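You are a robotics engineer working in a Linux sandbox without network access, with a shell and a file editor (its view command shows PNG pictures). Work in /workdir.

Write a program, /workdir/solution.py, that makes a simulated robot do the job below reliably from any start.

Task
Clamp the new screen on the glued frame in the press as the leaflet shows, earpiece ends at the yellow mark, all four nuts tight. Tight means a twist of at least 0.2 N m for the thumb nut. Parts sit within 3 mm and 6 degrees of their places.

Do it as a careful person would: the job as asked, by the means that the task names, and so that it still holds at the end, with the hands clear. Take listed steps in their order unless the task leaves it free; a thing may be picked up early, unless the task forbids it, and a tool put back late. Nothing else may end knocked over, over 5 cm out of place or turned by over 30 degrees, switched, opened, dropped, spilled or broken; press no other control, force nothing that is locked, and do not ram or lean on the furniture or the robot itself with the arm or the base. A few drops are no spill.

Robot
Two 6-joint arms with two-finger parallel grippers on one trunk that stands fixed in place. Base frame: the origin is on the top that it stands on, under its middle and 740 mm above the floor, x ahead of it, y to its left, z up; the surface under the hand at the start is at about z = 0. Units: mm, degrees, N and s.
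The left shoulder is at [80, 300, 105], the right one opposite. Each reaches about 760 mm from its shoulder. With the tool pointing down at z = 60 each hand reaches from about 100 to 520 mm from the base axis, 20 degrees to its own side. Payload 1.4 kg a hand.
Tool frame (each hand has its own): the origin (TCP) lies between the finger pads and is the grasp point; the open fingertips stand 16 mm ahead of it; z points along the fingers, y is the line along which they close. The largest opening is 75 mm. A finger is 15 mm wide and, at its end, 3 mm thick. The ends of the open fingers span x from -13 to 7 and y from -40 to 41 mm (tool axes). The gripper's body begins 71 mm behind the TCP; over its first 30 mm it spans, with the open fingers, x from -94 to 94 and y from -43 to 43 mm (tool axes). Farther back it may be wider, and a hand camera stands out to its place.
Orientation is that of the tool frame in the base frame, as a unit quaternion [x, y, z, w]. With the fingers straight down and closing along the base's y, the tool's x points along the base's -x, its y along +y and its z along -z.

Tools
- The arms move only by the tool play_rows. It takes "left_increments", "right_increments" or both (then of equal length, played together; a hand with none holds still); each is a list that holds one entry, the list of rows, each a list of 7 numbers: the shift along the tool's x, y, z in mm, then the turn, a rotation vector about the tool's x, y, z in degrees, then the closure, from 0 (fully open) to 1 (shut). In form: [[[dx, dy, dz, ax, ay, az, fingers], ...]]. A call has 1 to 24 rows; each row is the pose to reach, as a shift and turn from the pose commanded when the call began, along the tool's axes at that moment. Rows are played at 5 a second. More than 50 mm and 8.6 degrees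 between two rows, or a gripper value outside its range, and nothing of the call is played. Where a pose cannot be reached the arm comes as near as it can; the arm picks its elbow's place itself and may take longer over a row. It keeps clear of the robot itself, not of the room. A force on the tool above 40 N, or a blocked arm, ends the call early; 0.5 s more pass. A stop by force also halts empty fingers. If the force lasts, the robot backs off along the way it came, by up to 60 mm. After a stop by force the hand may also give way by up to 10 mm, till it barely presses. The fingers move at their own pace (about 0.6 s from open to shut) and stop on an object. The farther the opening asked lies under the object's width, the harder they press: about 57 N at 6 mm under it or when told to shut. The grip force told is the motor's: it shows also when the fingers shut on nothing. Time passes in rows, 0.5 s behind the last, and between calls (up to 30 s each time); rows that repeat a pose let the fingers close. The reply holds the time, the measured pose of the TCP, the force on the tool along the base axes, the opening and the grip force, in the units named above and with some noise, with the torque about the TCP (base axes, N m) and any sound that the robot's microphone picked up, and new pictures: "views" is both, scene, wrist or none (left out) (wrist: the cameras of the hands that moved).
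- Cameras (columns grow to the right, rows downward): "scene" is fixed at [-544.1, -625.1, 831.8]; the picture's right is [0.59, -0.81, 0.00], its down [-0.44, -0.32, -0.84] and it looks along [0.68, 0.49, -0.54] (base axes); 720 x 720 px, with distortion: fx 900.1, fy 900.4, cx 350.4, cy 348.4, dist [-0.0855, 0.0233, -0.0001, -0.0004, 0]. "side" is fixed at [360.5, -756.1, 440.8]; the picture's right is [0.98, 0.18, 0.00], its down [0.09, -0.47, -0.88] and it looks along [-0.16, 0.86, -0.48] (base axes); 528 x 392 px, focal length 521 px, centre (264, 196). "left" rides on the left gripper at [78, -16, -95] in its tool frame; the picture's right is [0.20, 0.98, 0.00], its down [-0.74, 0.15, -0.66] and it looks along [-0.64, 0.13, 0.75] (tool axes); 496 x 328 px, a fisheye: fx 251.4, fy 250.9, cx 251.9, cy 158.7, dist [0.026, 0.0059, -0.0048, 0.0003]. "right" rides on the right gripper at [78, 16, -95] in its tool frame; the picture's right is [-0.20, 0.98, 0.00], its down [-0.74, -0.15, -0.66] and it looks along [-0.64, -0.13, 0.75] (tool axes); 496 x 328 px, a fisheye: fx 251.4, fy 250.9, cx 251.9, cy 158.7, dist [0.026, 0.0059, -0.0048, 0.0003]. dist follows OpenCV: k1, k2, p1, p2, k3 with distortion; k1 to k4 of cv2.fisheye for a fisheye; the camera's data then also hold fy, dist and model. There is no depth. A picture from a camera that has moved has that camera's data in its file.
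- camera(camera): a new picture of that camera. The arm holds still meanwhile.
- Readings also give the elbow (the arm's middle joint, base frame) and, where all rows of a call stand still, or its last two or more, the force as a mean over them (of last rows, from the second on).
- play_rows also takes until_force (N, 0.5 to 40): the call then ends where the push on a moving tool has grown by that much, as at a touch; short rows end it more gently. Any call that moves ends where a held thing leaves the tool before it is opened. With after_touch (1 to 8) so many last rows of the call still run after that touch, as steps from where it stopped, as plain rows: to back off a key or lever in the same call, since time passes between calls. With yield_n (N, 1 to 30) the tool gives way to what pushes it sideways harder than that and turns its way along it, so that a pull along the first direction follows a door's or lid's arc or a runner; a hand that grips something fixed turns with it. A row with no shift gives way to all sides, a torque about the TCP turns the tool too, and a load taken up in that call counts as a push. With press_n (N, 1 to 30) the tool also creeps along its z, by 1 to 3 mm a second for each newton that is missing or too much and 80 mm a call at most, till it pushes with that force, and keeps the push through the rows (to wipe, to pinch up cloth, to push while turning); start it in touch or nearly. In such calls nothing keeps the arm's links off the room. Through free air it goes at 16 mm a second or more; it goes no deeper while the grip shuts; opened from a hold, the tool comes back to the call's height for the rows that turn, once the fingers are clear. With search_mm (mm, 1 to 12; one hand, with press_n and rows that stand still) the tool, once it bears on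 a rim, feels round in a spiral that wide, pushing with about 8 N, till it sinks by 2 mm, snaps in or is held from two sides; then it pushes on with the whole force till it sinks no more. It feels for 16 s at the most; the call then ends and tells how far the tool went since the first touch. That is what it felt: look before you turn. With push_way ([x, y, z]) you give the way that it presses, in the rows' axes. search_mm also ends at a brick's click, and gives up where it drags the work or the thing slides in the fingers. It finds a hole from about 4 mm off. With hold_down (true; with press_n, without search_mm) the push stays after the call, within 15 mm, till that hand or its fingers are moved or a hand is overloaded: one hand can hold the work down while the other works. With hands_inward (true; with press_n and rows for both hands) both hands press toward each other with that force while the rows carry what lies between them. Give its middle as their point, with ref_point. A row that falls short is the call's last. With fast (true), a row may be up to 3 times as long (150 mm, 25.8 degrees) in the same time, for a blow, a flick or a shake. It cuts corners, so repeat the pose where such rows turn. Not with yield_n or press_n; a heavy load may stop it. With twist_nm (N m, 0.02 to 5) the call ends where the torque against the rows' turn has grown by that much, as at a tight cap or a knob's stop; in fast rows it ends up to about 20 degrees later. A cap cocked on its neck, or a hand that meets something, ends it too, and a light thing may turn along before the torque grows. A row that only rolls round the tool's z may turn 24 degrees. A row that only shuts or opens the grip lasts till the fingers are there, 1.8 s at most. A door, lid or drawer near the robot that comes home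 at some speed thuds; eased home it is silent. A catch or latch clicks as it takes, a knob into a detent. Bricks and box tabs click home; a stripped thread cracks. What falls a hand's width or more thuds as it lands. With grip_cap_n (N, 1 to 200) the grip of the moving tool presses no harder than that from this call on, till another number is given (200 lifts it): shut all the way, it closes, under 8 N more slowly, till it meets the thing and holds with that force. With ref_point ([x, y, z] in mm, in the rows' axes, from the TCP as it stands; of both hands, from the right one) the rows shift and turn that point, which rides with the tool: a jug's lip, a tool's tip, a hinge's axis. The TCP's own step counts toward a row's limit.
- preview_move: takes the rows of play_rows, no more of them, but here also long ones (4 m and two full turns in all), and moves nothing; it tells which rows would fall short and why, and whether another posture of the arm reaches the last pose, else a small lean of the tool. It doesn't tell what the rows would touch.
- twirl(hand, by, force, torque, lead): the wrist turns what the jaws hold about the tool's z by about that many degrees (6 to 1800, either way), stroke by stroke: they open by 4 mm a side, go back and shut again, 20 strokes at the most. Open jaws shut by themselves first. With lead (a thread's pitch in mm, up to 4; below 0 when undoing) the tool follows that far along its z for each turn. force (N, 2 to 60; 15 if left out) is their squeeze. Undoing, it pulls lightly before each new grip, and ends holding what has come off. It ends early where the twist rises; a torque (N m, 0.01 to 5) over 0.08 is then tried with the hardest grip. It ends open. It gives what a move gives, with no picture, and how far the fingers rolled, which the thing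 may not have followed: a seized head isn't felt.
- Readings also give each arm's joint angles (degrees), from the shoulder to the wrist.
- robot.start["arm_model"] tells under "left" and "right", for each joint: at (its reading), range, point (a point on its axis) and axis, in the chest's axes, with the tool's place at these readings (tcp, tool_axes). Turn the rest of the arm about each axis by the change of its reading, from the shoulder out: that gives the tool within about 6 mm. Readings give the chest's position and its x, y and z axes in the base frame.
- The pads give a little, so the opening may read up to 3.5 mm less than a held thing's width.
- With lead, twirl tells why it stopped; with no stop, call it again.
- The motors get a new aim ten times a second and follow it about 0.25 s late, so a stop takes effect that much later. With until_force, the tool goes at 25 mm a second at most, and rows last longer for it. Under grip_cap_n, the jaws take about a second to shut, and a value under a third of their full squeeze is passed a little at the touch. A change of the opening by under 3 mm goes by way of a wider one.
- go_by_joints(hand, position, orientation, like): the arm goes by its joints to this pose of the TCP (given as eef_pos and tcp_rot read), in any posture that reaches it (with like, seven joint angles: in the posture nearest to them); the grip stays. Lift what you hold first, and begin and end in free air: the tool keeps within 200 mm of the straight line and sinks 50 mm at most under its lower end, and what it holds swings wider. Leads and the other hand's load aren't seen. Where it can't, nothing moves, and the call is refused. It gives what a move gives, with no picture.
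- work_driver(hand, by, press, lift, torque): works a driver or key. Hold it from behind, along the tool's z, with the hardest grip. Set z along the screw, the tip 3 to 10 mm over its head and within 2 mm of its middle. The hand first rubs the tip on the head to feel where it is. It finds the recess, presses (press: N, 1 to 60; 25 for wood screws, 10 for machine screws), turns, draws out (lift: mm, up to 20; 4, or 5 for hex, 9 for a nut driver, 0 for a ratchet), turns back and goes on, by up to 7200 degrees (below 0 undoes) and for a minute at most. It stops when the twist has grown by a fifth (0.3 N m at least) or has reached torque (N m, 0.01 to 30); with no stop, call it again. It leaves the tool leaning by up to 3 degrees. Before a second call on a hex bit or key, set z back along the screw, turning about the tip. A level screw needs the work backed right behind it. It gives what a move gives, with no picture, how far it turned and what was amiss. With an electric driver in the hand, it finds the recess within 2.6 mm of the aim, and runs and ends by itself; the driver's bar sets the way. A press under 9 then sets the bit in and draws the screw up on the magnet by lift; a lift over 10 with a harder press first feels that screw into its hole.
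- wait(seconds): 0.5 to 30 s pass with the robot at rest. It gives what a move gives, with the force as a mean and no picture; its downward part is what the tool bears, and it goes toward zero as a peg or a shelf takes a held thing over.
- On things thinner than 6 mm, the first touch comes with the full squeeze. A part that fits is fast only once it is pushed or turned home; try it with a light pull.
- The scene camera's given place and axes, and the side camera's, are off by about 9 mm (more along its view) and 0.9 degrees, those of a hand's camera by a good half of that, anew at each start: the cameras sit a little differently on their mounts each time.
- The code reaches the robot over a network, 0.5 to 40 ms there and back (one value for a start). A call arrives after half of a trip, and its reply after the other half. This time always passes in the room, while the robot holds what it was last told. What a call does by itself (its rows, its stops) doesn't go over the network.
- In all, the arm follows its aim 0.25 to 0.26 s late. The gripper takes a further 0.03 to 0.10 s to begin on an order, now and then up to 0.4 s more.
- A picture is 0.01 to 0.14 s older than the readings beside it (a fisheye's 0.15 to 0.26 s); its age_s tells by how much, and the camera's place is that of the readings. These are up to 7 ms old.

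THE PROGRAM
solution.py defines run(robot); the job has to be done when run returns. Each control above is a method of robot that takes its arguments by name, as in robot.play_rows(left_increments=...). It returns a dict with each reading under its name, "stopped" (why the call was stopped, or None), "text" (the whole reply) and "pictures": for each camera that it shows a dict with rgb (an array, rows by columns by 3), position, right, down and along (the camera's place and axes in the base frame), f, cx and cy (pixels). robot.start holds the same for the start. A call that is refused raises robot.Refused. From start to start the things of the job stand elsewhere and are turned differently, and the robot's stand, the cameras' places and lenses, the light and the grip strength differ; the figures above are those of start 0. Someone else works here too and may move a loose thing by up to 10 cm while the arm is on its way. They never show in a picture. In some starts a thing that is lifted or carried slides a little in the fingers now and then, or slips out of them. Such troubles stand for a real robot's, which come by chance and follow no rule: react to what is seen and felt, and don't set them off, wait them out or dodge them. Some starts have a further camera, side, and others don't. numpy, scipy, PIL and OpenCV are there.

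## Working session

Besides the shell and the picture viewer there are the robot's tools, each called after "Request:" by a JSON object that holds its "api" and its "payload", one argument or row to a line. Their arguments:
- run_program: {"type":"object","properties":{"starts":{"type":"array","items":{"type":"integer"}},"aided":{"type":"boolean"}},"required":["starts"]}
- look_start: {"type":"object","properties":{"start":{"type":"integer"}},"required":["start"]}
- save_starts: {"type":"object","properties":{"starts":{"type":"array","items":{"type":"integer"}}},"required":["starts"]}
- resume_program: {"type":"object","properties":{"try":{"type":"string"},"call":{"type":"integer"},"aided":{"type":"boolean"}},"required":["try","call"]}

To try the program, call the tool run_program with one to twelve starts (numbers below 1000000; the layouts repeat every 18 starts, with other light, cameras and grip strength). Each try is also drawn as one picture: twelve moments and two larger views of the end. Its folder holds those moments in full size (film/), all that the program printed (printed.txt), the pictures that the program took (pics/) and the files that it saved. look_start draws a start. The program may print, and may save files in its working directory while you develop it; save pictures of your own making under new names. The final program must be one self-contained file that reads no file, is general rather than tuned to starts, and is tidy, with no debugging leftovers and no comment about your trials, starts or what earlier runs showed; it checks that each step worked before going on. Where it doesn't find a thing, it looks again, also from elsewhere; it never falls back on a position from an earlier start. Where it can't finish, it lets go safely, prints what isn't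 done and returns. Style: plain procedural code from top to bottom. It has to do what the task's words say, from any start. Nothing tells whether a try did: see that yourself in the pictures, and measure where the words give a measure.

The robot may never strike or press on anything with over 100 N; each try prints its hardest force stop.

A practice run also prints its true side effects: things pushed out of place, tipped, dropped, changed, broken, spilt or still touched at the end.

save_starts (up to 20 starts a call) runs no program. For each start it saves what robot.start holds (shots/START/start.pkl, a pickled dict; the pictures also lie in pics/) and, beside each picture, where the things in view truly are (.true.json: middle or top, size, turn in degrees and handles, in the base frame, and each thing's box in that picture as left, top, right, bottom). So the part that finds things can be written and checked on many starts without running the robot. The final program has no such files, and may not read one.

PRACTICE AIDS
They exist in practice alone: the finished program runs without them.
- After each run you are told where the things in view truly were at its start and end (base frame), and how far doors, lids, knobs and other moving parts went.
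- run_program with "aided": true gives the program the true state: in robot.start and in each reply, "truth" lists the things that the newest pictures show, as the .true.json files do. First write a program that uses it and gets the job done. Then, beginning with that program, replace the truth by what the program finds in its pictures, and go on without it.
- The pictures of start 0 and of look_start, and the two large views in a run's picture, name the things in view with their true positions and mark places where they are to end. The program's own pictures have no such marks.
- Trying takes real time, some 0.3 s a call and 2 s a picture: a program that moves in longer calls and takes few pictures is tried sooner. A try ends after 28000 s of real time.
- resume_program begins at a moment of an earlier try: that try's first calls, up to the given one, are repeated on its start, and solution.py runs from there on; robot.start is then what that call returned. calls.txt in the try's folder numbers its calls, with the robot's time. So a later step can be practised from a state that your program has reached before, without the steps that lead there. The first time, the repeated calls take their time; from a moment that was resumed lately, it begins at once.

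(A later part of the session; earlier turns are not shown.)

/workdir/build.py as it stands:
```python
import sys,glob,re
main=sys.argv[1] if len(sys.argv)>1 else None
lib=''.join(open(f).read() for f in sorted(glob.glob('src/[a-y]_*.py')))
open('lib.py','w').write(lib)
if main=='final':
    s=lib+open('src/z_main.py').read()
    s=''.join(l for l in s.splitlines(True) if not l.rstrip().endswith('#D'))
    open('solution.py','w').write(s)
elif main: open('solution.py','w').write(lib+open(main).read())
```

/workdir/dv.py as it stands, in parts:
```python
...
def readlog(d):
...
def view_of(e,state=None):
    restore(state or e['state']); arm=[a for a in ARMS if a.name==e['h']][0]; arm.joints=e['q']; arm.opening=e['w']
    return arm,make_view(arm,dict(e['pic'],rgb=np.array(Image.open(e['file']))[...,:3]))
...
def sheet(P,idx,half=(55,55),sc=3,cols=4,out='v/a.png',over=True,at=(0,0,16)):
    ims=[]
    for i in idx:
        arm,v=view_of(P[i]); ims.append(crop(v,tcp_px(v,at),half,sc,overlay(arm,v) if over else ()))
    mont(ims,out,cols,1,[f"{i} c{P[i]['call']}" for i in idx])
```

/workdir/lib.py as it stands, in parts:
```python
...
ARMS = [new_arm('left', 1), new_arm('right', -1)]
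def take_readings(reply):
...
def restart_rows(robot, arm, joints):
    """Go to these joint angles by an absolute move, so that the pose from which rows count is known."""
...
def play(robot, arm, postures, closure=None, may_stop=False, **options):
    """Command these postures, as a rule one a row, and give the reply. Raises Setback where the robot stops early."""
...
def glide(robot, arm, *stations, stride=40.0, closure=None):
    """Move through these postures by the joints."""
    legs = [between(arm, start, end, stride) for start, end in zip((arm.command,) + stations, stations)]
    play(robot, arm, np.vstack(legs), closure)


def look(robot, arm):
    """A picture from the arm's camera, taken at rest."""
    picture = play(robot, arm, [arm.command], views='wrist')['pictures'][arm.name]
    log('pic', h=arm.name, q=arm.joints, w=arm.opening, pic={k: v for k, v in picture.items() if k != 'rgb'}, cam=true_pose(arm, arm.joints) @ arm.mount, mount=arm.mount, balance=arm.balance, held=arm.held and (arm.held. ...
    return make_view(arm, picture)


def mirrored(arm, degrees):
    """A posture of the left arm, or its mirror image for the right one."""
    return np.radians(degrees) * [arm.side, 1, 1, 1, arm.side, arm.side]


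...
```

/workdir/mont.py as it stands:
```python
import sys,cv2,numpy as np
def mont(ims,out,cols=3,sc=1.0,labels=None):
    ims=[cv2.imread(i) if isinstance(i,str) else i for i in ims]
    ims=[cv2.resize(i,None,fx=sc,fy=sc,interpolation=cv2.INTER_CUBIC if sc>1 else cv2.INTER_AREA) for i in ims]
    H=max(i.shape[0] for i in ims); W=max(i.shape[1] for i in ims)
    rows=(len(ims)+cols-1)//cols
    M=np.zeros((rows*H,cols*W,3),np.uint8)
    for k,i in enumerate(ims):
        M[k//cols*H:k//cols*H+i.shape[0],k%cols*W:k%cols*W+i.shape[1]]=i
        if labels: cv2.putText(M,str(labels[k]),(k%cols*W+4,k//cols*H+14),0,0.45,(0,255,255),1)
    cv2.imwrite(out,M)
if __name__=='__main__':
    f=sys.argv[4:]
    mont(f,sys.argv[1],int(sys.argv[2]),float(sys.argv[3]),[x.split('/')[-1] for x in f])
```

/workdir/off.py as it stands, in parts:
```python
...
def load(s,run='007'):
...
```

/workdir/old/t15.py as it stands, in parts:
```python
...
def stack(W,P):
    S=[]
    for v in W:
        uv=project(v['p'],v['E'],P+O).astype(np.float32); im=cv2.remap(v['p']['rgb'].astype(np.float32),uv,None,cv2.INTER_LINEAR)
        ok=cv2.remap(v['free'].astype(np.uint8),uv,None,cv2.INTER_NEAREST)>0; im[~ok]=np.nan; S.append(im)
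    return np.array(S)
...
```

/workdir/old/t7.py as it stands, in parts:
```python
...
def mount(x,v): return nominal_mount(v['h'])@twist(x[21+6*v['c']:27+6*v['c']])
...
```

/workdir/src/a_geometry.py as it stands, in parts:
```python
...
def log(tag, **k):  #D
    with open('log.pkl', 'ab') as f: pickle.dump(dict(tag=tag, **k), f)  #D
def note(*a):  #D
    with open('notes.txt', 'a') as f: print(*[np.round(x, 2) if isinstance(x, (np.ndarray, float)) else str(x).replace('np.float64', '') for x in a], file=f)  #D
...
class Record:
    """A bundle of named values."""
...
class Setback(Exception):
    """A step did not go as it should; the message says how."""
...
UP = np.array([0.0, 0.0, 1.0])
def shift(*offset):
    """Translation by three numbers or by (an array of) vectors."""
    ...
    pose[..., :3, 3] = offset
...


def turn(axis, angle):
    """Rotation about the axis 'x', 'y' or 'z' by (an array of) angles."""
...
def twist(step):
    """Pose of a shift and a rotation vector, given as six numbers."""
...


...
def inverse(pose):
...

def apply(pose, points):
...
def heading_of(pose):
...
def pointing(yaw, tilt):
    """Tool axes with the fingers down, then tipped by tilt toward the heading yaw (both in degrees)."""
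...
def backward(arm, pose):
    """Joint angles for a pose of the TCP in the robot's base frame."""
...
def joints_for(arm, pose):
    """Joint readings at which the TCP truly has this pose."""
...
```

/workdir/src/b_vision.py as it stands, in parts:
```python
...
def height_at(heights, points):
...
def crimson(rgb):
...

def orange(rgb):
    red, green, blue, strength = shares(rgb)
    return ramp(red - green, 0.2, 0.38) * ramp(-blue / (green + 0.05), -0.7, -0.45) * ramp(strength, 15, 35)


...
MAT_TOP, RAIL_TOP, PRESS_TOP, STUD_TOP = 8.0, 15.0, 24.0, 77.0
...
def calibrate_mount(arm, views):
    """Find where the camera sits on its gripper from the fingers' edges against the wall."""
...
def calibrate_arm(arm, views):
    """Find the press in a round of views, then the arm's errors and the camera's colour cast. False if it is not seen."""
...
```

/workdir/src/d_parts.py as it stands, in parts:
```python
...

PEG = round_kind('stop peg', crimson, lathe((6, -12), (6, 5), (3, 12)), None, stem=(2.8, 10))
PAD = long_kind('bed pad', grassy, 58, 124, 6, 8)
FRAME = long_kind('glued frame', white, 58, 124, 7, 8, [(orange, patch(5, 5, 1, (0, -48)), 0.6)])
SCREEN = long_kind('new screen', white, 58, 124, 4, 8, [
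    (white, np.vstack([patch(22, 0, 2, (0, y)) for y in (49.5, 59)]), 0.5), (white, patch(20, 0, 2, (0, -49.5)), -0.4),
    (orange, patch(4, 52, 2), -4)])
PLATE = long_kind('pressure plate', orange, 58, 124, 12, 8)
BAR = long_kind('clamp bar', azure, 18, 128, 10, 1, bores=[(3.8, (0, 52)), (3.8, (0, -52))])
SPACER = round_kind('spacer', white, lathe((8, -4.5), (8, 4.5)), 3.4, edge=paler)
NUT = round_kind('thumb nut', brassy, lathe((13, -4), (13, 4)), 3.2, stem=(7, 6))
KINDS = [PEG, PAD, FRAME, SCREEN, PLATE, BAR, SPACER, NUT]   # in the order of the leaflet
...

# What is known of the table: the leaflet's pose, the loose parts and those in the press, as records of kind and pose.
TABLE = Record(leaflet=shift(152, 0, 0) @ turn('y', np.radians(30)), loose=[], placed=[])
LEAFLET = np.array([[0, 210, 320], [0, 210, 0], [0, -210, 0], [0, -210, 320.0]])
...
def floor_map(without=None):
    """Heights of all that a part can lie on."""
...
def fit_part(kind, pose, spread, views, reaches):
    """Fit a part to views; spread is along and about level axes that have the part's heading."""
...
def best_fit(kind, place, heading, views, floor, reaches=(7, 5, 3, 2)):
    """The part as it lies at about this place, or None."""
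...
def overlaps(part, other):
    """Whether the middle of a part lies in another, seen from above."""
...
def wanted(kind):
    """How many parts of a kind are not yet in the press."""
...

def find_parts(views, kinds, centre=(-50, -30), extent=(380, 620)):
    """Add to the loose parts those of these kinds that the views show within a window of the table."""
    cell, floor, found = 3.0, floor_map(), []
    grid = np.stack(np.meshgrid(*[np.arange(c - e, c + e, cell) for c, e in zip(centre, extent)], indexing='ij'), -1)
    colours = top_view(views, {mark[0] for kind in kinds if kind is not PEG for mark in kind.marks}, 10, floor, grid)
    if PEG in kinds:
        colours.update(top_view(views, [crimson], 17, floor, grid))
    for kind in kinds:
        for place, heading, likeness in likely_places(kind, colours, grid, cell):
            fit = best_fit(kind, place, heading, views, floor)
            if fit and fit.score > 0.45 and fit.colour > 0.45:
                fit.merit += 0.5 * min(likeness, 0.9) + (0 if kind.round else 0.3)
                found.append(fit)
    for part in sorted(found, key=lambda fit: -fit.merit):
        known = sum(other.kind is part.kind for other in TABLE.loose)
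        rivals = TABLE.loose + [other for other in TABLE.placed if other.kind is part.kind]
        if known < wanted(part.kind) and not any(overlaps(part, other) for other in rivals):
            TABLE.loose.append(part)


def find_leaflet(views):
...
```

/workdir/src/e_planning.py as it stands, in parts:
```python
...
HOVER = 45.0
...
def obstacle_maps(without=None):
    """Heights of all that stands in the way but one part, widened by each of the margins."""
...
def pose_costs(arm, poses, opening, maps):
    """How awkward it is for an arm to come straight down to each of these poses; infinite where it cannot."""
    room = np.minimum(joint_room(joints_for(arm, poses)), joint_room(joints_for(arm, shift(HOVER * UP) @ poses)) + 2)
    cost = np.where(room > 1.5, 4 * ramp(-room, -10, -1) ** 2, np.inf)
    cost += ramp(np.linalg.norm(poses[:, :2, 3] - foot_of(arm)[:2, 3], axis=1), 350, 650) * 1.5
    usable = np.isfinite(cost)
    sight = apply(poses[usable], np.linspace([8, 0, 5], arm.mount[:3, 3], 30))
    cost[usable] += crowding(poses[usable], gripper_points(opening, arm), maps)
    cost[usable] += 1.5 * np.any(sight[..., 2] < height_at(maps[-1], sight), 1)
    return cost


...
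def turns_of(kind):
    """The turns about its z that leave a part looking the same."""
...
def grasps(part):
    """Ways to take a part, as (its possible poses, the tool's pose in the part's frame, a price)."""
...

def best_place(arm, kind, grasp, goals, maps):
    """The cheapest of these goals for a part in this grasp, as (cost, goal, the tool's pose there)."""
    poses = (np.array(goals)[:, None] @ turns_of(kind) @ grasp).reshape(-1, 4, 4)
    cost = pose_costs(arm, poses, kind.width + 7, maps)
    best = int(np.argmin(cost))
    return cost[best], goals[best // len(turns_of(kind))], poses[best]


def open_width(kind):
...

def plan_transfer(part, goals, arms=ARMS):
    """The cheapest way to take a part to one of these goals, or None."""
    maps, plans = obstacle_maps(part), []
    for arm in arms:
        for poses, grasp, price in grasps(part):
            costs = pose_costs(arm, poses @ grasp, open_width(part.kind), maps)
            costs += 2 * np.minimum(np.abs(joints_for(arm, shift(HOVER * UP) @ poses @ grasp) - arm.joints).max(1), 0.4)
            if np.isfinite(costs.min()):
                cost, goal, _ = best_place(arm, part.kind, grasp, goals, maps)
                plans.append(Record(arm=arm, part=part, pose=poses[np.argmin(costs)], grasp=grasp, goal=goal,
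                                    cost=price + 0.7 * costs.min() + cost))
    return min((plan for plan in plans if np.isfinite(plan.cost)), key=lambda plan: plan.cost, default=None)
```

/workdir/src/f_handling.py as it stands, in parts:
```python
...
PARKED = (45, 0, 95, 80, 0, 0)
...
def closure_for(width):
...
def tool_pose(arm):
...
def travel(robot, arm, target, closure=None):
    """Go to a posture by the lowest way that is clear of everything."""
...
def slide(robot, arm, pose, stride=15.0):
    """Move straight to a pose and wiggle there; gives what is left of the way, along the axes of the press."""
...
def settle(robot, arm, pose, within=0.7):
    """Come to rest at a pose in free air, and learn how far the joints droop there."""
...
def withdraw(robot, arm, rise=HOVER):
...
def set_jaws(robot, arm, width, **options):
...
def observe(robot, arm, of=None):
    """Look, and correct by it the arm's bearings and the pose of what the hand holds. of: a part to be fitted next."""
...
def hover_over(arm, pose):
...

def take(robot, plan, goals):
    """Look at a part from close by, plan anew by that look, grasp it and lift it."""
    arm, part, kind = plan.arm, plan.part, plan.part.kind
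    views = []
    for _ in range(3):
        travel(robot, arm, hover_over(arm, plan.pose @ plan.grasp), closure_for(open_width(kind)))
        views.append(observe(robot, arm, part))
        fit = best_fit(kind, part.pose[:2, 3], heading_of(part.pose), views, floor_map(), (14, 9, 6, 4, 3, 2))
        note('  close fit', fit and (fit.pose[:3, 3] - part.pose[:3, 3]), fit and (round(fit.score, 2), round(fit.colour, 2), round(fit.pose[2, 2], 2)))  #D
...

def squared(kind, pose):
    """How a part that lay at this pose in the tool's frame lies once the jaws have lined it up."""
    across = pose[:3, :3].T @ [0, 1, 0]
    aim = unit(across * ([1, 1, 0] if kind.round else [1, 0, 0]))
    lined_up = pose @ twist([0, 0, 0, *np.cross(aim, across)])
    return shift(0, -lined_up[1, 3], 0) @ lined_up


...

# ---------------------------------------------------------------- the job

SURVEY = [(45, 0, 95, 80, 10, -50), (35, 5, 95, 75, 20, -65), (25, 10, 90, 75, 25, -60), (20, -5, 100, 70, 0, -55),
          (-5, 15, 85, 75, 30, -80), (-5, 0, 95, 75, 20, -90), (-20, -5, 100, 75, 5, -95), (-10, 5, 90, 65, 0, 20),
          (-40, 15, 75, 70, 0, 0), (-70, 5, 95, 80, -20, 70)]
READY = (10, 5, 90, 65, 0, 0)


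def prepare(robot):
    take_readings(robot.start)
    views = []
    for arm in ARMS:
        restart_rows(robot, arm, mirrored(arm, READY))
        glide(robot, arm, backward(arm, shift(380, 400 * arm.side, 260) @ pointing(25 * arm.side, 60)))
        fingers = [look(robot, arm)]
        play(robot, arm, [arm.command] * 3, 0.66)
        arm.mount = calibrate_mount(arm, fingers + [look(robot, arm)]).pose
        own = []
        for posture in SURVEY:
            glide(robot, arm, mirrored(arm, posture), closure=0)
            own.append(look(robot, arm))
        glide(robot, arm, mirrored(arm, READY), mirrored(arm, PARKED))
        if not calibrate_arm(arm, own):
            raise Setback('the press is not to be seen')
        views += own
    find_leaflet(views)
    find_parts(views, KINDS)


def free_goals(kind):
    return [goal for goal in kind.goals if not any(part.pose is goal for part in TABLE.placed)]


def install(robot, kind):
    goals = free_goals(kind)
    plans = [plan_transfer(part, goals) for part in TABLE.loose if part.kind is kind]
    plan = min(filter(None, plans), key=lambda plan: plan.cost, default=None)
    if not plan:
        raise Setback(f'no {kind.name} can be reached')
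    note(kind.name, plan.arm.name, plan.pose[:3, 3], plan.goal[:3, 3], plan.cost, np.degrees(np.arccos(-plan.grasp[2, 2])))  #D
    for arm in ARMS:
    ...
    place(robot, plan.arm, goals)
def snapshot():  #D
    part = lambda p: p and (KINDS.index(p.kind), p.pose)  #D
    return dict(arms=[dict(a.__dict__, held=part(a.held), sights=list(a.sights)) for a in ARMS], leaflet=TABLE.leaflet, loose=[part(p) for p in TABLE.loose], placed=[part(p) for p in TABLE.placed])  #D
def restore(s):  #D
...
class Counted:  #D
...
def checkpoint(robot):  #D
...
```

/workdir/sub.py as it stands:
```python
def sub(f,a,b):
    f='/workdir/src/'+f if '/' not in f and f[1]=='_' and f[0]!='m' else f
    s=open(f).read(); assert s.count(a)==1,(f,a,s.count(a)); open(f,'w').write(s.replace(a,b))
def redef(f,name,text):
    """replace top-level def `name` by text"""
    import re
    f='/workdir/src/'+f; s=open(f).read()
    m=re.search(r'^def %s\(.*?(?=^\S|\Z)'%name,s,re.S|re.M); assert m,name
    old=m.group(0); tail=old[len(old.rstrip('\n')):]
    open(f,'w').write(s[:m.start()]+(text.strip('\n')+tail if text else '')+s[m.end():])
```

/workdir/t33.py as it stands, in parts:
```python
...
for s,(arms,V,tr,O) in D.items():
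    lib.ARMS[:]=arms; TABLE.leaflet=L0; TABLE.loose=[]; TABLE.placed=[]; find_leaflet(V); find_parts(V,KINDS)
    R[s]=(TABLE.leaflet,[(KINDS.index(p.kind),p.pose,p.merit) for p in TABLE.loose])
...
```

View /workdir/v/a.png

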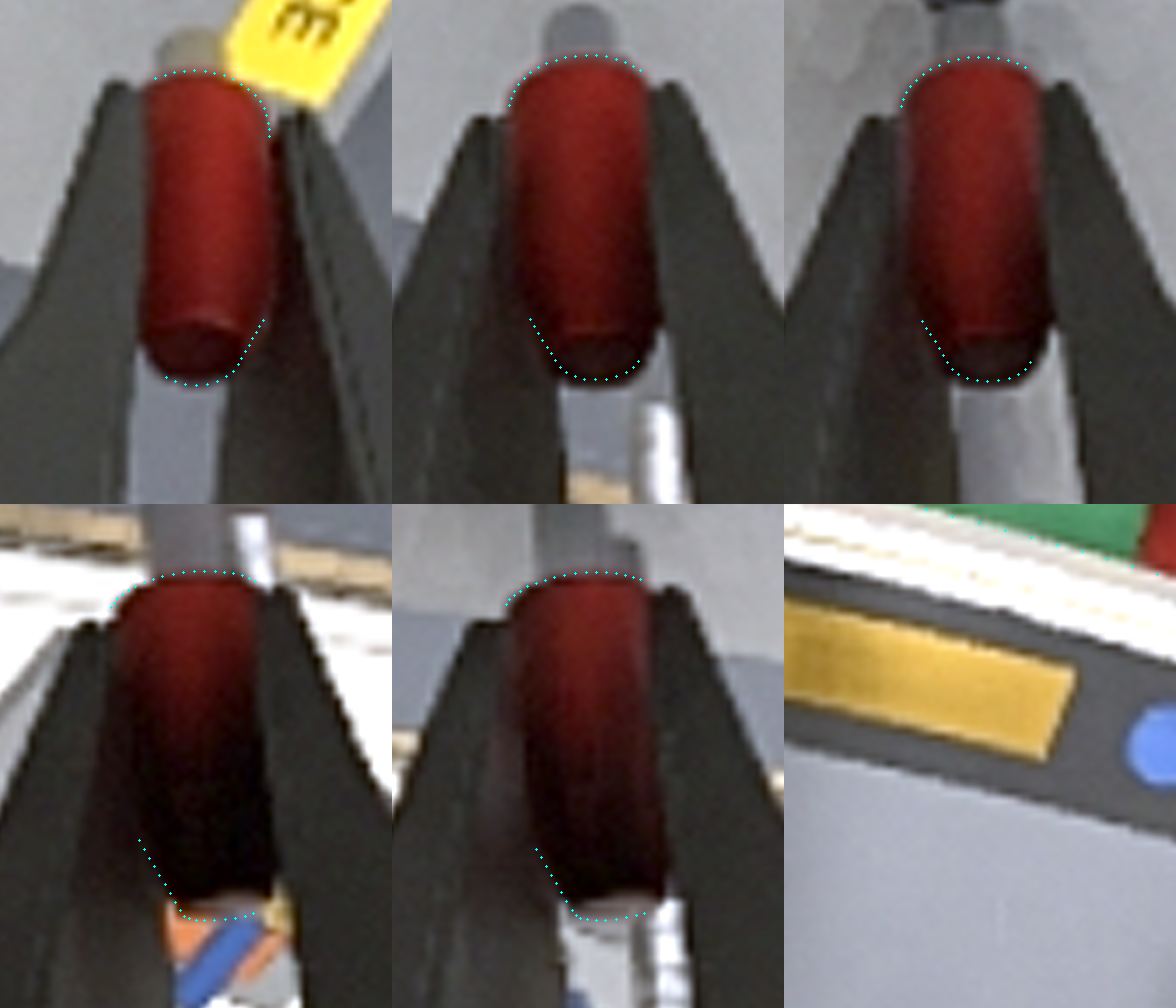

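```bash
cd /workdir && python3 - <<'E'
from sub import *
sub('b_vision.py','def orange(rgb):','''def ruddy(rgb):
    """Crimson also where the shade makes it black."""
    return crimson(rgb) - rgb[..., 1] / 50


def orange(rgb):''')
sub('d_parts.py',"stem=(2.8, 10))","stem=(2.8, 10), edge=ruddy)")
sub('d_parts.py',"loose=[], placed=[])","loose=[], placed=[], mistaken=[])")
sub('d_parts.py',"the loose parts and those in the press, as records of kind and pose.","and as records of kind and pose the loose parts, those in the press\n# and those that a closer look did not bear out.")
redef('d_parts.py','wanted','''
def free_goals(kind):
    """The places in the press that still lack a part of this kind."""
    return [goal for goal in kind.goals if not any(part.pose is goal for part in TABLE.placed)]
''')
sub('d_parts.py',"known < wanted(part.kind)","known < len(free_goals(part.kind))")
sub('d_parts.py',"                found.append(fit)","                fit.merit -= 0.3 * sum(other.kind is kind and overlaps(fit, other) for other in TABLE.mistaken)\n                found.append(fit)")
sub('d_parts.py',"def find_parts(views, kinds, centre=(-50, -30), extent=(380, 620)):\n    \"\"\"Add to the loose parts those of these kinds that the views show within a window of the table.\"\"\"\n    cell, floor, found = 3.0, floor_map(), []\n    grid = np.stack(np.meshgrid(*[np.arange(c - e, c + e, cell) for c, e in zip(centre, extent)], indexing='ij'), -1)",
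"def find_parts(views):\n    \"\"\"List anew the loose parts that the views show.\"\"\"\n    cell, floor, found, kinds, TABLE.loose = 3.0, floor_map(), [], [kind for kind in KINDS if free_goals(kind)], []\n    grid = np.stack(np.meshgrid(np.arange(-430, 330, cell), np.arange(-650, 590, cell), indexing='ij'), -1)")
redef('e_planning.py','best_place','''
def best_seat(arm, kind, grasp, maps):
    """The cheapest place in the press for a part in this grasp, as (cost, goal, the part's pose there)."""
    goals = free_goals(kind)
    seats = (np.array(goals)[:, None] @ turns_of(kind)).reshape(-1, 4, 4)
    cost = pose_costs(arm, seats @ grasp, kind.width + 7, maps)
    best = int(np.argmin(cost))
    return cost[best], goals[best // len(turns_of(kind))], seats[best]
''')
redef('e_planning.py','plan_transfer','''
def cheapest(plans):
    return min((plan for plan in plans if plan and np.isfinite(plan.cost)), key=lambda plan: plan.cost, default=None)


def plan_pick(part, arms, maps, onward):
    """The cheapest way to take a part, or None; onward(arm, grasp) is the cost of bringing it where it is to go."""
    plans = []
    for arm in arms:
        for poses, grasp, price in grasps(part):
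            costs = pose_costs(arm, poses @ grasp, open_width(part.kind), maps)
            if np.isfinite(costs.min()):
                costs += 2 * np.minimum(np.abs(joints_for(arm, shift(HOVER * UP) @ poses @ grasp) - arm.joints).max(1), 0.4)
                plans.append(Record(arm=arm, part=part, pose=poses[np.argmin(costs)], grasp=grasp, direct=True,
                                    cost=price + 0.7 * costs.min() + onward(arm, grasp)))
    return cheapest(plans)


def plan_direct(part, arms, maps):
    return plan_pick(part, arms, maps, lambda arm, grasp: best_seat(arm, part.kind, grasp, maps)[0])


def spare_places(kind, maps):
    """Poses in which a part would lie with room around it, each with the cost of taking it on to the press."""
    grid = np.stack(np.meshgrid(np.arange(-230, 121, 10), np.arange(-330, 331, 10)), -1).reshape(-1, 2)
    room = sum(height_at(cv2.distanceTransform((maps[0] == level).astype(np.uint8), cv2.DIST_L2, 5), grid)
               for level in (0, MAT_TOP)) - kind.length / 2
    merit = np.where(room > 14, np.minimum(room, 45) - 0.1 * np.linalg.norm(grid - [-120, 0], axis=1), -np.inf)
    places = []
    while np.isfinite(merit.max()) and len(places) < (8 if kind.round else 16):
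        spot = grid[np.argmax(merit)]
        merit[np.linalg.norm(grid - spot, axis=1) < 70] = -np.inf
        for heading in np.radians([0] if kind.round else [0, 45, 90, 135]):
            pose = shift(*spot, height_at(maps[0], spot) + kind.foot) @ turn('z', heading)
            onward = plan_direct(Record(kind=kind, pose=pose), ARMS, maps)
            if onward:
                places.append((pose, onward.cost))
    return places


def best_rest(arm, kind, grasp, maps, places):
    """The cheapest spare place for a part in this grasp, as (cost, the part's pose there).

    A spacer or nut may be let go leaning, since it then drops onto its foot.
    """
    poses, prices = [], []
    for lean in (0, -15, 15, -30, 30, -42, 42) if kind is SPACER else (0, -10, 10) if kind is NUT else (0,):
        leaning = twist([0, 0, 0, *np.radians(lean) * grasp[:3, 1]])
        leaning = shift(0, 0, -apply(leaning, kind.solid)[:, 2].min() - kind.foot) @ leaning
        for pose, onward in places:
            poses += list(pose @ (turns_of(kind) if kind.round else turn('z', np.array([0, np.pi]))) @ leaning)
            prices += [onward + abs(lean) / 15] * (len(poses) - len(prices))
    if not poses:
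        return np.inf, None
    cost = prices + 0.7 * pose_costs(arm, np.array(poses) @ grasp, kind.width + 12, maps)
    return cost.min(), poses[np.argmin(cost)]


def plan_move(part, arms):
    """Take a part straight to the press or, where that is awkward, first to a spare place. None if neither can be done."""
    maps = obstacle_maps(part)
    direct = plan_direct(part, arms, maps)
    worth = 9 if part.kind is PEG else 3.5   # a peg that is set down on its pin may topple
    if direct and direct.cost < worth + 3.5:
        return direct
    places = spare_places(part.kind, maps)
    relay = plan_pick(part, arms, maps, lambda arm, grasp: worth + best_rest(arm, part.kind, grasp, maps, places)[0])
    if relay:
        relay.direct = False
    return cheapest([direct, relay])
''')
s=open('src/f_handling.py').read()
i=s.index('def take('); j=s.index('def squared('); k=s.index('ENTRY = '); l=s.index('# ---------------------------------------------------------------- the job'); m=s.index('def snapshot')
take='''def take(robot, plan):
    """Look at a part from close by, plan anew by that look, grasp it and lift it. Gives the plan that was followed."""
    arm, part, kind = plan.arm, plan.part, plan.part.kind
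    views = []
    for _ in range(4):
        travel(robot, arm, hover_over(arm, plan.pose @ plan.grasp), closure_for(open_width(kind)))
        views.append(observe(robot, arm, part))
        fit = best_fit(kind, part.pose[:2, 3], heading_of(part.pose), views, floor_map(), (14, 9, 6, 4, 3, 2))
        note('  close fit', fit and (fit.pose[:3, 3] - part.pose[:3, 3]), fit and (round(fit.score, 2), round(fit.colour, 2), round(fit.pose[2, 2], 2)))  #D
        if not fit or fit.score < 0.4 or fit.colour < 0.35:
            TABLE.mistaken.append(part)
            raise Setback(f'the {kind.name} is not where it was')
        part.pose = fit.pose
        plan = plan_move(part, [arm])
        if not plan:
            return None
        if np.abs(hover_over(arm, plan.pose @ plan.grasp) - arm.joints).max() < 0.25:
            break
    tool = plan.pose @ plan.grasp
    slide(robot, arm, shift(22 * UP) @ tool)
    settle(robot, arm, tool, 1.3)
    before = inverse(tool_pose(arm)) @ plan.pose
    set_jaws(robot, arm, 0)
    note('  grip', arm.opening, arm.force)  #D
    if not grips(arm, kind):
        set_jaws(robot, arm, open_width(kind))
        raise Setback(f'the fingers missed the {kind.name}')
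    TABLE.loose.remove(part)
    arm.held = Record(kind=kind, pose=squared(kind, before))
    withdraw(robot, arm)
    return plan


def grips(arm, kind):
    return abs(arm.opening + 1.4 - kind.width) < 3


'''
place='''def let_go(robot, arm, gap=7):
    """Take the load off the part, open the fingers and draw them up."""
    play(robot, arm, [arm.joints + arm.droop])
    set_jaws(robot, arm, arm.held.kind.width + gap)
    arm.held = None
    withdraw(robot, arm)


def holding_at(arm, pose, height):
    """The tool's pose that puts the held part so high over a pose."""
    return shift(height * UP) @ pose @ inverse(arm.held.pose)


def set_down(robot, arm):
    """Put the held part on a spare place."""
    kind, maps = arm.held.kind, obstacle_maps()
    cost, pose = best_rest(arm, kind, inverse(arm.held.pose), maps, spare_places(kind, maps))
    note('  set down', cost, pose is not None and pose[:3, 3], pose is not None and pose[2, 2])  #D
    if not np.isfinite(cost):
        raise Setback(f'there is no place to set the {kind.name} down')
    travel(robot, arm, joints_for(arm, holding_at(arm, pose, HOVER)))
    observe(robot, arm)
    settle(robot, arm, holding_at(arm, pose, 5), 1.0)
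    slide(robot, arm, holding_at(arm, pose, -1.5), 2.0)
    let_go(robot, arm, 12)
    TABLE.loose.append(Record(kind=kind, pose=pose))


ENTRY = {PEG: 10, PAD: 24, FRAME: 18, SCREEN: 11, PLATE: 7, BAR: 24, SPACER: 14, NUT: 5}   # way from first touch to seat


def place(robot, arm):
    kind, entry = arm.held.kind, ENTRY[arm.held.kind]
    cost, goal, seat = best_seat(arm, kind, inverse(arm.held.pose), obstacle_maps())
    note('  goal', goal[:3, 3], cost)  #D
    if not np.isfinite(cost):
        raise Setback(f'the {kind.name} cannot be put in the press as it is held')
    travel(robot, arm, joints_for(arm, holding_at(arm, seat, HOVER)))
    observe(robot, arm)
    slide(robot, arm, holding_at(arm, seat, entry + 6))
    observe(robot, arm)
    settle(robot, arm, holding_at(arm, seat, entry + 3), 0.7)
    if kind is NUT:
        return
    left = slide(robot, arm, holding_at(arm, seat, entry - 7), 3.0)
    note('  entered', left, arm.force)  #D
    if left[2] < -3:
        look(robot, arm)  #D
        play(robot, arm, [arm.command] * 3, may_stop=True, press_n=6, search_mm=4, push_way=(-tool_pose(arm)[2, :3]).tolist())
    left = slide(robot, arm, holding_at(arm, seat, -2), 5.0)
    note('  seated', left, arm.force)  #D
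    look(robot, arm)  #D
    if left[2] < -6:
        raise Setback(f'the {kind.name} did not go home')
    let_go(robot, arm)
    part = Record(kind=kind, pose=goal)
    TABLE.placed.append(part)
    view = observe(robot, arm, part)
    fit = fit_part(kind, goal, [2, 2, 1, 0.02, 0.02, 0.03], [view], (8, 6, 4, 3, 2))
    note('  placed', fit.pose[:3, 3] - goal[:3, 3], fit.score, fit.sighted, fit.colour)  #D


'''
open('src/f_handling.py','w').write(s[:i]+take+s[j:k]+place.rstrip('\n')+'\n')
job='''

# ---------------------------------------------------------------- the job

SURVEY = [(45, 0, 95, 80, 10, -50), (35, 5, 95, 75, 20, -65), (25, 10, 90, 75, 25, -60), (20, -5, 100, 70, 0, -55),
          (-5, 15, 85, 75, 30, -80), (-5, 0, 95, 75, 20, -90), (-20, -5, 100, 75, 5, -95), (-10, 5, 90, 65, 0, 20),
          (-40, 15, 75, 70, 0, 0), (-70, 5, 95, 80, -20, 70)]
READY = (10, 5, 90, 65, 0, 0)


def park(robot, arm):
    if np.abs(arm.command - mirrored(arm, PARKED)).max() > 0.01:
        travel(robot, arm, mirrored(arm, PARKED))


def survey_postures(arm, round_number):
    """Where an arm looks from; each round a little differently."""
    change = np.array([7, 2, -4, 0, 8, 15]) * np.sin(round_number * np.array([2.0, 1.1, 1.1, 0, 4.0, 5.0]))
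    return [mirrored(arm, posture + change) for posture in SURVEY]


def prepare(robot):
    """Calibrate the hand cameras and the arms, and find the press, the leaflet and the parts."""
    take_readings(robot.start)
    views = []
    for arm in ARMS:
        restart_rows(robot, arm, mirrored(arm, READY))
        glide(robot, arm, backward(arm, shift(380, 400 * arm.side, 260) @ pointing(25 * arm.side, 60)))
        fingers = [look(robot, arm)]
        set_jaws(robot, arm, 25)
        arm.mount = calibrate_mount(arm, fingers + [look(robot, arm)]).pose
        for round_number in range(3):
            own = []
            for posture in survey_postures(arm, round_number):
                glide(robot, arm, posture, closure=0)
                own.append(look(robot, arm))
            glide(robot, arm, mirrored(arm, READY), mirrored(arm, PARKED))
            if calibrate_arm(arm, own):
                break
        else:
            raise Setback('the press is not to be seen')
        views += own
    find_leaflet(views)
    find_parts(views)


def survey(robot, round_number):
    """Look the whole table over again."""
    views = []
    for arm in ARMS:
        park(robot, arm)
    for arm in ARMS:
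        for posture in survey_postures(arm, round_number):
            glide(robot, arm, posture, closure=0)
            views.append(observe(robot, arm))
            views[-1].heights = None
        glide(robot, arm, mirrored(arm, READY), mirrored(arm, PARKED))
    find_parts(views)


def install(robot, kind):
    """Move one part of this kind a step nearer to its place: into the press, or to where it is easier to take."""
    parts = [part for part in TABLE.loose if part.kind is kind]
    plan = cheapest(plan_direct(part, ARMS, obstacle_maps(part)) for part in parts)
    plan = plan_move(plan.part, ARMS) if plan else cheapest(plan_move(part, ARMS) for part in parts)
    if not plan:
        raise Setback(f'no {kind.name} is within reach' if parts else f'no {kind.name} is to be seen')
    arm = plan.arm
    note(kind.name, arm.name, plan.pose[:3, 3], plan.direct, plan.cost, np.degrees(np.arccos(-plan.grasp[2, 2])))  #D
    for other in ARMS:
        if other is not arm:
            park(robot, other)
    plan = take(robot, plan)
    if plan:
        (place if plan.direct else set_down)(robot, arm)


def free_hands(robot):
    """Lift the hands out of the work, and set down what they still hold."""
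    for arm in ARMS:
        if np.abs(arm.command - mirrored(arm, PARKED)).max() > 0.01:
            withdraw(robot, arm)
        if arm.held and grips(arm, arm.held.kind):
            observe(robot, arm)
            set_down(robot, arm)
        arm.held = None
'''
open('src/h_job.py','w').write(job)
open('src/y_debug.py','w').write(s[m:].replace("placed=[part(p) for p in TABLE.placed])","placed=[part(p) for p in TABLE.placed])"))
E
cat > m_dev.py <<'E'


def run(robot):
    import traceback
    robot = Counted(robot)
    try:
        log('start', truth=robot.start.get('truth')); prepare(robot)
        rounds = 0
        for kind in KINDS:
            fails = 0
            while free_goals(kind) and fails < 2:
                checkpoint(robot)
                try:
                    install(robot, kind)
                    if kind is NUT and any(a.held for a in ARMS):
                        checkpoint(robot); return
                except Setback as e:
                    note('SETBACK', e); fails += 1; rounds += 1
                    free_hands(robot); survey(robot, rounds)
    except Exception:
        note(traceback.format_exc()); print(traceback.format_exc()[-300:])
E
python3 build.py m_dev.py; sed -i 's/find_parts(V,KINDS)/find_parts(V)/' t33.py; cat > t34.py <<'E'
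from off import *
import sys
D=pickle.load(open('v/survey.pkl','rb')); R=pickle.load(open('v/found.pkl','rb'))
def tl(G): return round(np.degrees(np.arctan2(G[0,2]*np.sign(G[1,1]) if abs(G[1,1])>.5 else -G[1,2]*np.sign(G[0,1]),-G[2,2])))
for s,(arms,V,tr,O) in D.items():
    if len(sys.argv)>1 and str(s) not in sys.argv: continue
    lib.ARMS[:]=arms; [setattr(a,"joints",mirrored(a,PARKED)) for a in arms]; TABLE.leaflet=R[s][0]; TABLE.loose=[Record(kind=KINDS[k],pose=T) for k,T,m in R[s][1]]; TABLE.placed=[]; o=[]; t0=time.time()
    for k in KINDS:
        for p in [p for p in TABLE.loose if p.kind is k]:
            pl=plan_move(p,arms); g=free_goals(k)[0]
            if pl is None: o.append(f'{k.name[-5:]}:NONE{p.pose[:2,3].round().astype(int).tolist()}t{np.degrees(np.arccos(p.pose[2,2])):.0f}')
            else:
                o.append(f'{"" if pl.direct else "*"}{pl.arm.name[0]}{tl(pl.grasp)}/{pl.cost:.0f}')
                if pl.direct: g=best_seat(pl.arm,k,pl.grasp,obstacle_maps(p))[1]
            TABLE.loose.remove(p); TABLE.placed.append(Record(kind=k,pose=g))
        o.append('|')
    print(s,O[:2],' '.join(o),round(time.time()-t0))
E
python3 t33.py >/dev/null; python3 t34.py
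```

```text
0 [390. 100.] l7/1 l7/1 r0/3 l0/1 l21/2 l28/3 | l7/4 | l7/3 | l7/3 | r28/5 | l7/1 l7/1 | r-20/3 r28/4 r35/4 l35/4 | r-10/2 l21/1 l14/1 l21/1 | 5
2 [390. 100.] r14/1 r21/3 r-10/3 r35/3 r28/5 l21/2 | l7/4 | l7/3 | l7/3 | r35/5 | l7/1 l14/1 | l-10/1 r-10/2 pacer:NONE[222, -246]t90 *r-47/10 | r21/1 r28/3 l14/1 l21/2 | 8
3 [340. 100.] r7/1 l7/1 l7/1 l21/2 l7/1 r7/2 | l7/3 | l7/3 | l7/3 | r28/3 | l7/1 l7/1 | r-10/2 l-10/2 l-10/2 r-20/4 | l7/1 l0/1 r28/2 l14/1 | 5
4 [340. 150.] l7/1 l7/1 r42/3 l7/1 l0/2 p peg:NONE[-167, -101]t91 | l7/3 | l7/3 | l7/3 | r35/4 | l7/1 l7/1 | r-10/2 r35/6 l7/3 *r-55/9 | l7/1 l7/1 l7/1 b nut:NONE[95, 494]t45 | 8
5 [390. 100.] r21/1 r-10/3 r21/3 l42/3 l21/3 l-10/2 | l7/4 | l7/3 | l7/3 | l7/2 | l28/3 l14/1 | l-10/1 r-20/3 *l-46/10 r35/4 | r21/1 l21/1 l28/2 l21/2 | 6
7 [390.  50.] r7/1 r7/2 r21/2 r28/2 r28/5 r42/6 | l7/4 | l7/4 | l7/4 | r21/5 | l7/1 l7/1 | r-10/2 l-10/1 l28/5 r-20/3 | r28/2 r28/2 r-20/3 l28/2 | 5
9 [390. 100.] l7/1 l21/2 p peg:NONE[217, -246]t0 r7/2 r21/2 l-43/5 | l7/4 | l7/3 | l7/3 | r28/5 | p bar:NONE[-67, 384]t27 l7/1 | l-10/1 r-10/2 l-10/1 r35/4 | l21/1 l28/2 r35/3 l14/1 | 13
10 [390. -50.] r7/1 r14/1 r7/1 r7/2 l21/3 r35/4 | l21/4 | l21/4 | l21/4 | plate:NONE[147, -297]t11 | l14/1 l35/3 | r-10/1 r-10/1 r-10/2 r-20/4 | r0/1 b nut:NONE[-78, -379]t0 r-10/1 r21/2 | 11
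12 [390. 100.] l7/1 r21/2 l21/2 r-10/2 l7/2 r35/3 | l7/4 | l7/3 | l7/3 | r35/6 | l7/1 l7/1 | l-10/1 r-20/3 *l-46/9 r35/4 | l7/1 r21/1 l14/1 l21/1 | 7
14 [340.  50.] r7/1 r0/2 l14/1 r14/2 r21/4 *r-10/11 | l7/3 | l7/3 | l7/3 | r28/7 | l-30/7 l7/1 | r-10/1 r21/3 r-20/2 l-10/1 | l7/1 r14/1 r21/1 r35/3 | 13
15 [340. 100.] l28/2 r7/1 l7/1 r7/2 l7/2 r14/2 | l7/3 | l7/3 | l7/3 | r28/3 | l7/1 l7/1 | l-10/1 l-10/1 l14/3 l-10/2 | l0/1 r-20/3 l7/1 *r-20/6 | 6
17 [340. -50.] r7/1 l7/1 r7/1 r7/1 r0/1 p peg:NONE[-206, -272]t0 | l14/4 | l14/4 | l14/4 | r7/3 | l7/1 l28/2 | r-10/1 r-10/1 l21/3 r-10/2 | r7/1 r7/1 r7/1 r14/1 | 6
```

```bash
cd /workdir && python3 - <<'E'
from sub import *
sub('e_planning.py',"sight = apply(poses[usable], np.linspace([8, 0, 5], arm.mount[:3, 3], 30))","sight = apply(poses[usable], np.linspace([[8, y, 8] for y in (-6, 0, 6)], [arm.mount[:3, 3]] * 3, 35).reshape(-1, 3))")
sub('e_planning.py',"height_at(maps[-1], sight)","height_at(maps[0], sight)")
E
python3 build.py m_dev.py; python3 t34.py 0 3 7 15
```

```text
0 [390. 100.] l7/1 l0/1 r14/2 l0/1 l21/2 l35/3 | l7/4 | l7/3 | l7/3 | r28/5 | l7/1 l7/1 | r21/1 r28/2 r35/3 l35/3 | r-10/2 l21/1 l14/1 l21/1 | 5
3 [340. 100.] r7/1 l7/1 l0/1 l21/2 l7/1 r21/2 | l7/3 | l7/3 | l7/3 | r28/3 | l7/1 l7/1 | r14/1 l14/1 l21/1 r28/2 | l7/1 l0/1 r28/2 l14/1 | 6
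7 [390.  50.] r7/1 r7/2 r21/2 r28/2 r28/5 r42/6 | l7/4 | l7/4 | l7/4 | r21/5 | l7/1 l7/1 | r14/1 l7/1 l28/3 r-20/3 | r28/2 r28/2 r-20/3 l28/2 | 5
15 [340. 100.] l28/2 r7/1 l7/1 r7/2 l7/2 r14/2 | l7/3 | l7/3 | l7/3 | r28/3 | l7/1 l7/1 | l7/1 l7/1 l14/1 l21/2 | l0/1 r-20/3 l7/1 *r-20/6 | 7
```

Request:
{"api": "run_program", "payload": {
  "starts": [0,3,7,15],
  "aided": true
}}

```text
start 0: the program ran to its end; ended at 780 s after 364 calls; force stops 0; side effects: press plate is still touched; picture: runs/009_start0/film.png
truly, at the start (base frame, mm): bed pad middle [480.0, 305.0, 18.0], turned -90.0 degrees; glued frame middle [390.0, 305.0, 19.0], turned -90.0 degrees; new screen middle [300.0, 305.0, 17.0], turned -90.0 degrees; pressure plate middle [478.0, -115.0, 14.0], turned -90.0 degrees; stop peg middle [337.0, -28.0, 25.0], turned -160.0 degrees; stop peg middle [351.0, -147.0, 25.0], turned -113.0 degrees; stop peg middle [208.0, 7.0, 17.0], turned 147.0 degrees; stop peg middle [517.0, -210.0, 25.0], turned 161.0 degrees; stop peg middle [178.0, -93.0, 17.0], turned 60.0 degrees; stop peg middle [263.0, -126.0, 25.0], turned 108.0 degrees; clamp bar middle [280.0, 395.0, 13.0], turned -88.0 degrees; clamp bar middle [307.0, 456.0, 13.0], turned 80.0 degrees; nylon spacer middle [480.0, -235.0, 13.0], turned -45.0 degrees; nylon spacer middle [273.0, -289.0, 5.0], turned 43.0 degrees; nylon spacer middle [269.0, -231.0, 13.0], turned -145.0 degrees; nylon spacer middle [398.0, -288.0, 8.0], turned -1.0 degrees
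truly, at the end (base frame, mm): bed pad middle [391.0, 100.0, 27.0], turned -90.0 degrees; glued frame middle [392.0, 101.0, 34.0], turned -90.0 degrees; new screen middle [392.0, 101.0, 37.0], turned -90.0 degrees; pressure plate middle [389.0, 98.0, 90.0], turned -90.0 degrees; stop peg middle [390.0, 31.0, 31.0], turned -170.0 degrees; stop peg middle [351.0, -147.0, 25.0], turned -113.0 degrees; stop peg middle [390.0, 169.0, 31.0], turned 171.0 degrees; stop peg middle [517.0, -210.0, 25.0], turned 161.0 degrees; stop peg middle [354.0, 48.0, 31.0], turned 169.0 degrees; stop peg middle [288.0, 101.0, 25.0], turned -177.0 degrees; clamp bar middle [280.0, 395.0, 13.0], turned -88.0 degrees; clamp bar middle [307.0, 456.0, 13.0], turned 80.0 degrees; nylon spacer middle [480.0, -235.0, 13.0], turned -45.0 degrees; nylon spacer middle [273.0, -289.0, 5.0], turned 43.0 degrees; nylon spacer middle [269.0, -231.0, 13.0], turned -145.0 degrees; nylon spacer middle [398.0, -288.0, 8.0], turned 1.0 degrees
   ~~~~~~~~~~^^^^^^^
  File "solution.py", line 1431, in free_hands
    set_down(robot, arm)
    ~~~~~~~~^^^^^^^^^^^^
  File "solution.py", line 1306, in set_down
    raise Setback(f'there is no place to set the {kind.name} down')
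<run_path>.Setback: there is no place to set the pressure plate down

start 3: the program ran to its end; ended at 586 s after 281 calls; force stops 0; side effects: press pad is still touched; picture: runs/009_start3/film.png
truly, at the start (base frame, mm): bed pad middle [430.0, 305.0, 18.0], turned -90.0 degrees; glued frame middle [340.0, 305.0, 19.0], turned -90.0 degrees; new screen middle [250.0, 305.0, 17.0], turned -90.0 degrees; pressure plate middle [448.0, -279.0, 14.0], turned -51.0 degrees; stop peg middle [218.0, 46.0, 25.0], turned -4.0 degrees; stop peg middle [332.0, -176.0, 25.0], turned 25.0 degrees; stop peg middle [431.0, -99.0, 25.0], turned 107.0 degrees; stop peg middle [438.0, -15.0, 25.0], turned 109.0 degrees; stop peg middle [129.0, -104.0, 17.0], turned 173.0 degrees; stop peg middle [221.0, -84.0, 25.0], turned -97.0 degrees; clamp bar middle [340.0, 405.0, 13.0], turned -90.0 degrees; clamp bar middle [340.0, 455.0, 13.0], turned -90.0 degrees; nylon spacer middle [235.0, -146.0, 13.0], turned -69.0 degrees; nylon spacer middle [452.0, 38.0, 13.0], turned -26.0 degrees; nylon spacer middle [342.0, -302.0, 5.0], turned 120.0 degrees; nylon spacer middle [540.0, -194.0, 5.0], turned -162.0 degrees
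truly, at the end (base frame, mm): bed pad middle [429.0, 305.0, 103.0], turned -90.0 degrees; glued frame middle [340.0, 305.0, 19.0], turned -90.0 degrees; new screen middle [250.0, 305.0, 17.0], turned -90.0 degrees; pressure plate middle [448.0, -279.0, 14.0], turned -51.0 degrees; stop peg middle [340.0, 169.0, 31.0], turned -4.0 degrees; stop peg middle [376.0, 48.0, 31.0], turned 46.0 degrees; stop peg middle [305.0, 152.0, 31.0], turned 43.0 degrees; stop peg middle [375.0, 152.0, 31.0], turned 110.0 degrees; stop peg middle [340.0, 31.0, 31.0], turned -153.0 degrees; stop peg middle [304.0, 48.0, 31.0], turned -125.0 degrees; clamp bar middle [340.0, 405.0, 13.0], turned -90.0 degrees; clamp bar middle [340.0, 455.0, 13.0], turned -90.0 degrees; nylon spacer middle [235.0, -146.0, 13.0], turned -69.0 degrees; nylon spacer middle [452.0, 38.0, 13.0], turned -26.0 degrees; nylon spacer middle [342.0, -302.0, 5.0], turned 120.0 degrees; nylon spacer middle [540.0, -194.0, 5.0], turned -162.0 degrees
unds)
    ~~~~~~~~~~^^^^^^^
  File "solution.py", line 1431, in free_hands
    set_down(robot, arm)
    ~~~~~~~~^^^^^^^^^^^^
  File "solution.py", line 1306, in set_down
    raise Setback(f'there is no place to set the {kind.name} down')
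<run_path>.Setback: there is no place to set the bed pad down

start 7: the program ran to its end; ended at 1335 s after 666 calls; force stops 0; side effects: none; picture: runs/009_start7/film.png
truly, at the start (base frame, mm): bed pad middle [480.0, 255.0, 18.0], turned -90.0 degrees; glued frame middle [390.0, 255.0, 19.0], turned -90.0 degrees; new screen middle [300.0, 255.0, 17.0], turned -90.0 degrees; pressure plate middle [478.0, -165.0, 14.0], turned -90.0 degrees; stop peg middle [513.0, -412.0, 17.0], turned 99.0 degrees; stop peg middle [461.0, -255.0, 25.0], turned -133.0 degrees; stop peg middle [464.0, -326.0, 25.0], turned 133.0 degrees; stop peg middle [570.0, -246.0, 17.0], turned 56.0 degrees; stop peg middle [389.0, -293.0, 26.0], turned -24.0 degrees; stop peg middle [295.0, -288.0, 25.0], turned -89.0 degrees; clamp bar middle [434.0, 368.0, 13.0], turned 94.0 degrees; clamp bar middle [194.0, 263.0, 5.0], turned 147.0 degrees; nylon spacer middle [211.0, 113.0, 5.0], turned -124.0 degrees; nylon spacer middle [248.0, -293.0, 9.0], turned 12.0 degrees; nylon spacer middle [515.0, 24.0, 13.0], turned -33.0 degrees; nylon spacer middle [487.0, -292.0, 13.0], turned 3.0 degrees
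truly, at the end (base frame, mm): bed pad middle [391.0, 50.0, 27.0], turned -90.0 degrees; glued frame middle [390.0, 52.0, 33.0], turned -90.0 degrees; new screen middle [389.0, 53.0, 37.0], turned -91.0 degrees; pressure plate middle [389.0, 50.0, 45.0], turned -90.0 degrees; stop peg middle [513.0, -412.0, 17.0], turned 99.0 degrees; stop peg middle [199.0, -21.0, 17.0], turned -148.0 degrees; stop peg middle [464.0, -326.0, 25.0], turned 133.0 degrees; stop peg middle [570.0, -246.0, 17.0], turned 56.0 degrees; stop peg middle [390.0, 120.0, 32.0], turned -57.0 degrees; stop peg middle [390.0, -18.0, 31.0], turned -11.0 degrees; clamp bar middle [390.0, 12.0, 56.0], turned 90.0 degrees; clamp bar middle [390.0, 88.0, 56.0], turned 90.0 degrees; nylon spacer middle [338.0, 88.0, 65.0], turned -102.0 degrees; nylon spacer middle [248.0, -293.0, 8.0], turned 10.0 degrees; nylon spacer middle [443.0, 88.0, 65.0], turned -85.0 degrees; nylon spacer middle [337.0, 12.0, 65.0], turned 59.0 degrees

start 15: the program ran to its end; ended at 1334 s after 620 calls; force stops 0; side effects: press nut is still touched; picture: runs/009_start15/film.png
truly, at the start (base frame, mm): bed pad middle [430.0, 305.0, 18.0], turned -90.0 degrees; glued frame middle [340.0, 305.0, 19.0], turned -90.0 degrees; new screen middle [250.0, 305.0, 17.0], turned -90.0 degrees; pressure plate middle [476.0, -189.0, 14.0], turned 2.0 degrees; stop peg middle [155.0, 144.0, 17.0], turned -120.0 degrees; stop peg middle [355.0, -336.0, 17.0], turned 166.0 degrees; stop peg middle [245.0, -133.0, 25.0], turned 159.0 degrees; stop peg middle [301.0, -87.0, 25.0], turned -110.0 degrees; stop peg middle [470.0, 103.0, 25.0], turned -157.0 degrees; stop peg middle [354.0, -278.0,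 25.0], turned -134.0 degrees; clamp bar middle [340.0, 405.0, 13.0], turned -90.0 degrees; clamp bar middle [340.0, 455.0, 13.0], turned -90.0 degrees; nylon spacer middle [145.0, -100.0, 5.0], turned 74.0 degrees; nylon spacer middle [300.0, -26.0, 13.0], turned -123.0 degrees; nylon spacer middle [410.0, -23.0, 13.0], turned 5.0 degrees; nylon spacer middle [155.0, -196.0, 5.0], turned -173.0 degrees
truly, at the end (base frame, mm): bed pad middle [340.0, 100.0, 27.0], turned 90.0 degrees; glued frame middle [340.0, 101.0, 33.0], turned -90.0 degrees; new screen middle [339.0, 102.0, 37.0], turned -90.0 degrees; pressure plate middle [339.0, 99.0, 45.0], turned 90.0 degrees; stop peg middle [341.0, 170.0, 31.0], turned -124.0 degrees; stop peg middle [304.0, 48.0, 31.0], turned -60.0 degrees; stop peg middle [340.0, 31.0, 31.0], turned -168.0 degrees; stop peg middle [376.0, 152.0, 31.0], turned -9.0 degrees; stop peg middle [304.0, 152.0, 31.0], turned 100.0 degrees; stop peg middle [375.0, 48.0, 31.0], turned -101.0 degrees; clamp bar middle [339.0, 62.0, 56.0], turned -90.0 degrees; clamp bar middle [340.0, 138.0, 56.0], turned -90.0 degrees; nylon spacer middle [132.0, 34.0, 5.0], turned -5.0 degrees; nylon spacer middle [288.0, 62.0, 65.0], turned -52.0 degrees; nylon spacer middle [288.0, 138.0, 65.0], turned -65.0 degrees; nylon spacer middle [392.0, 139.0, 65.0], turned -134.0 degrees
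```

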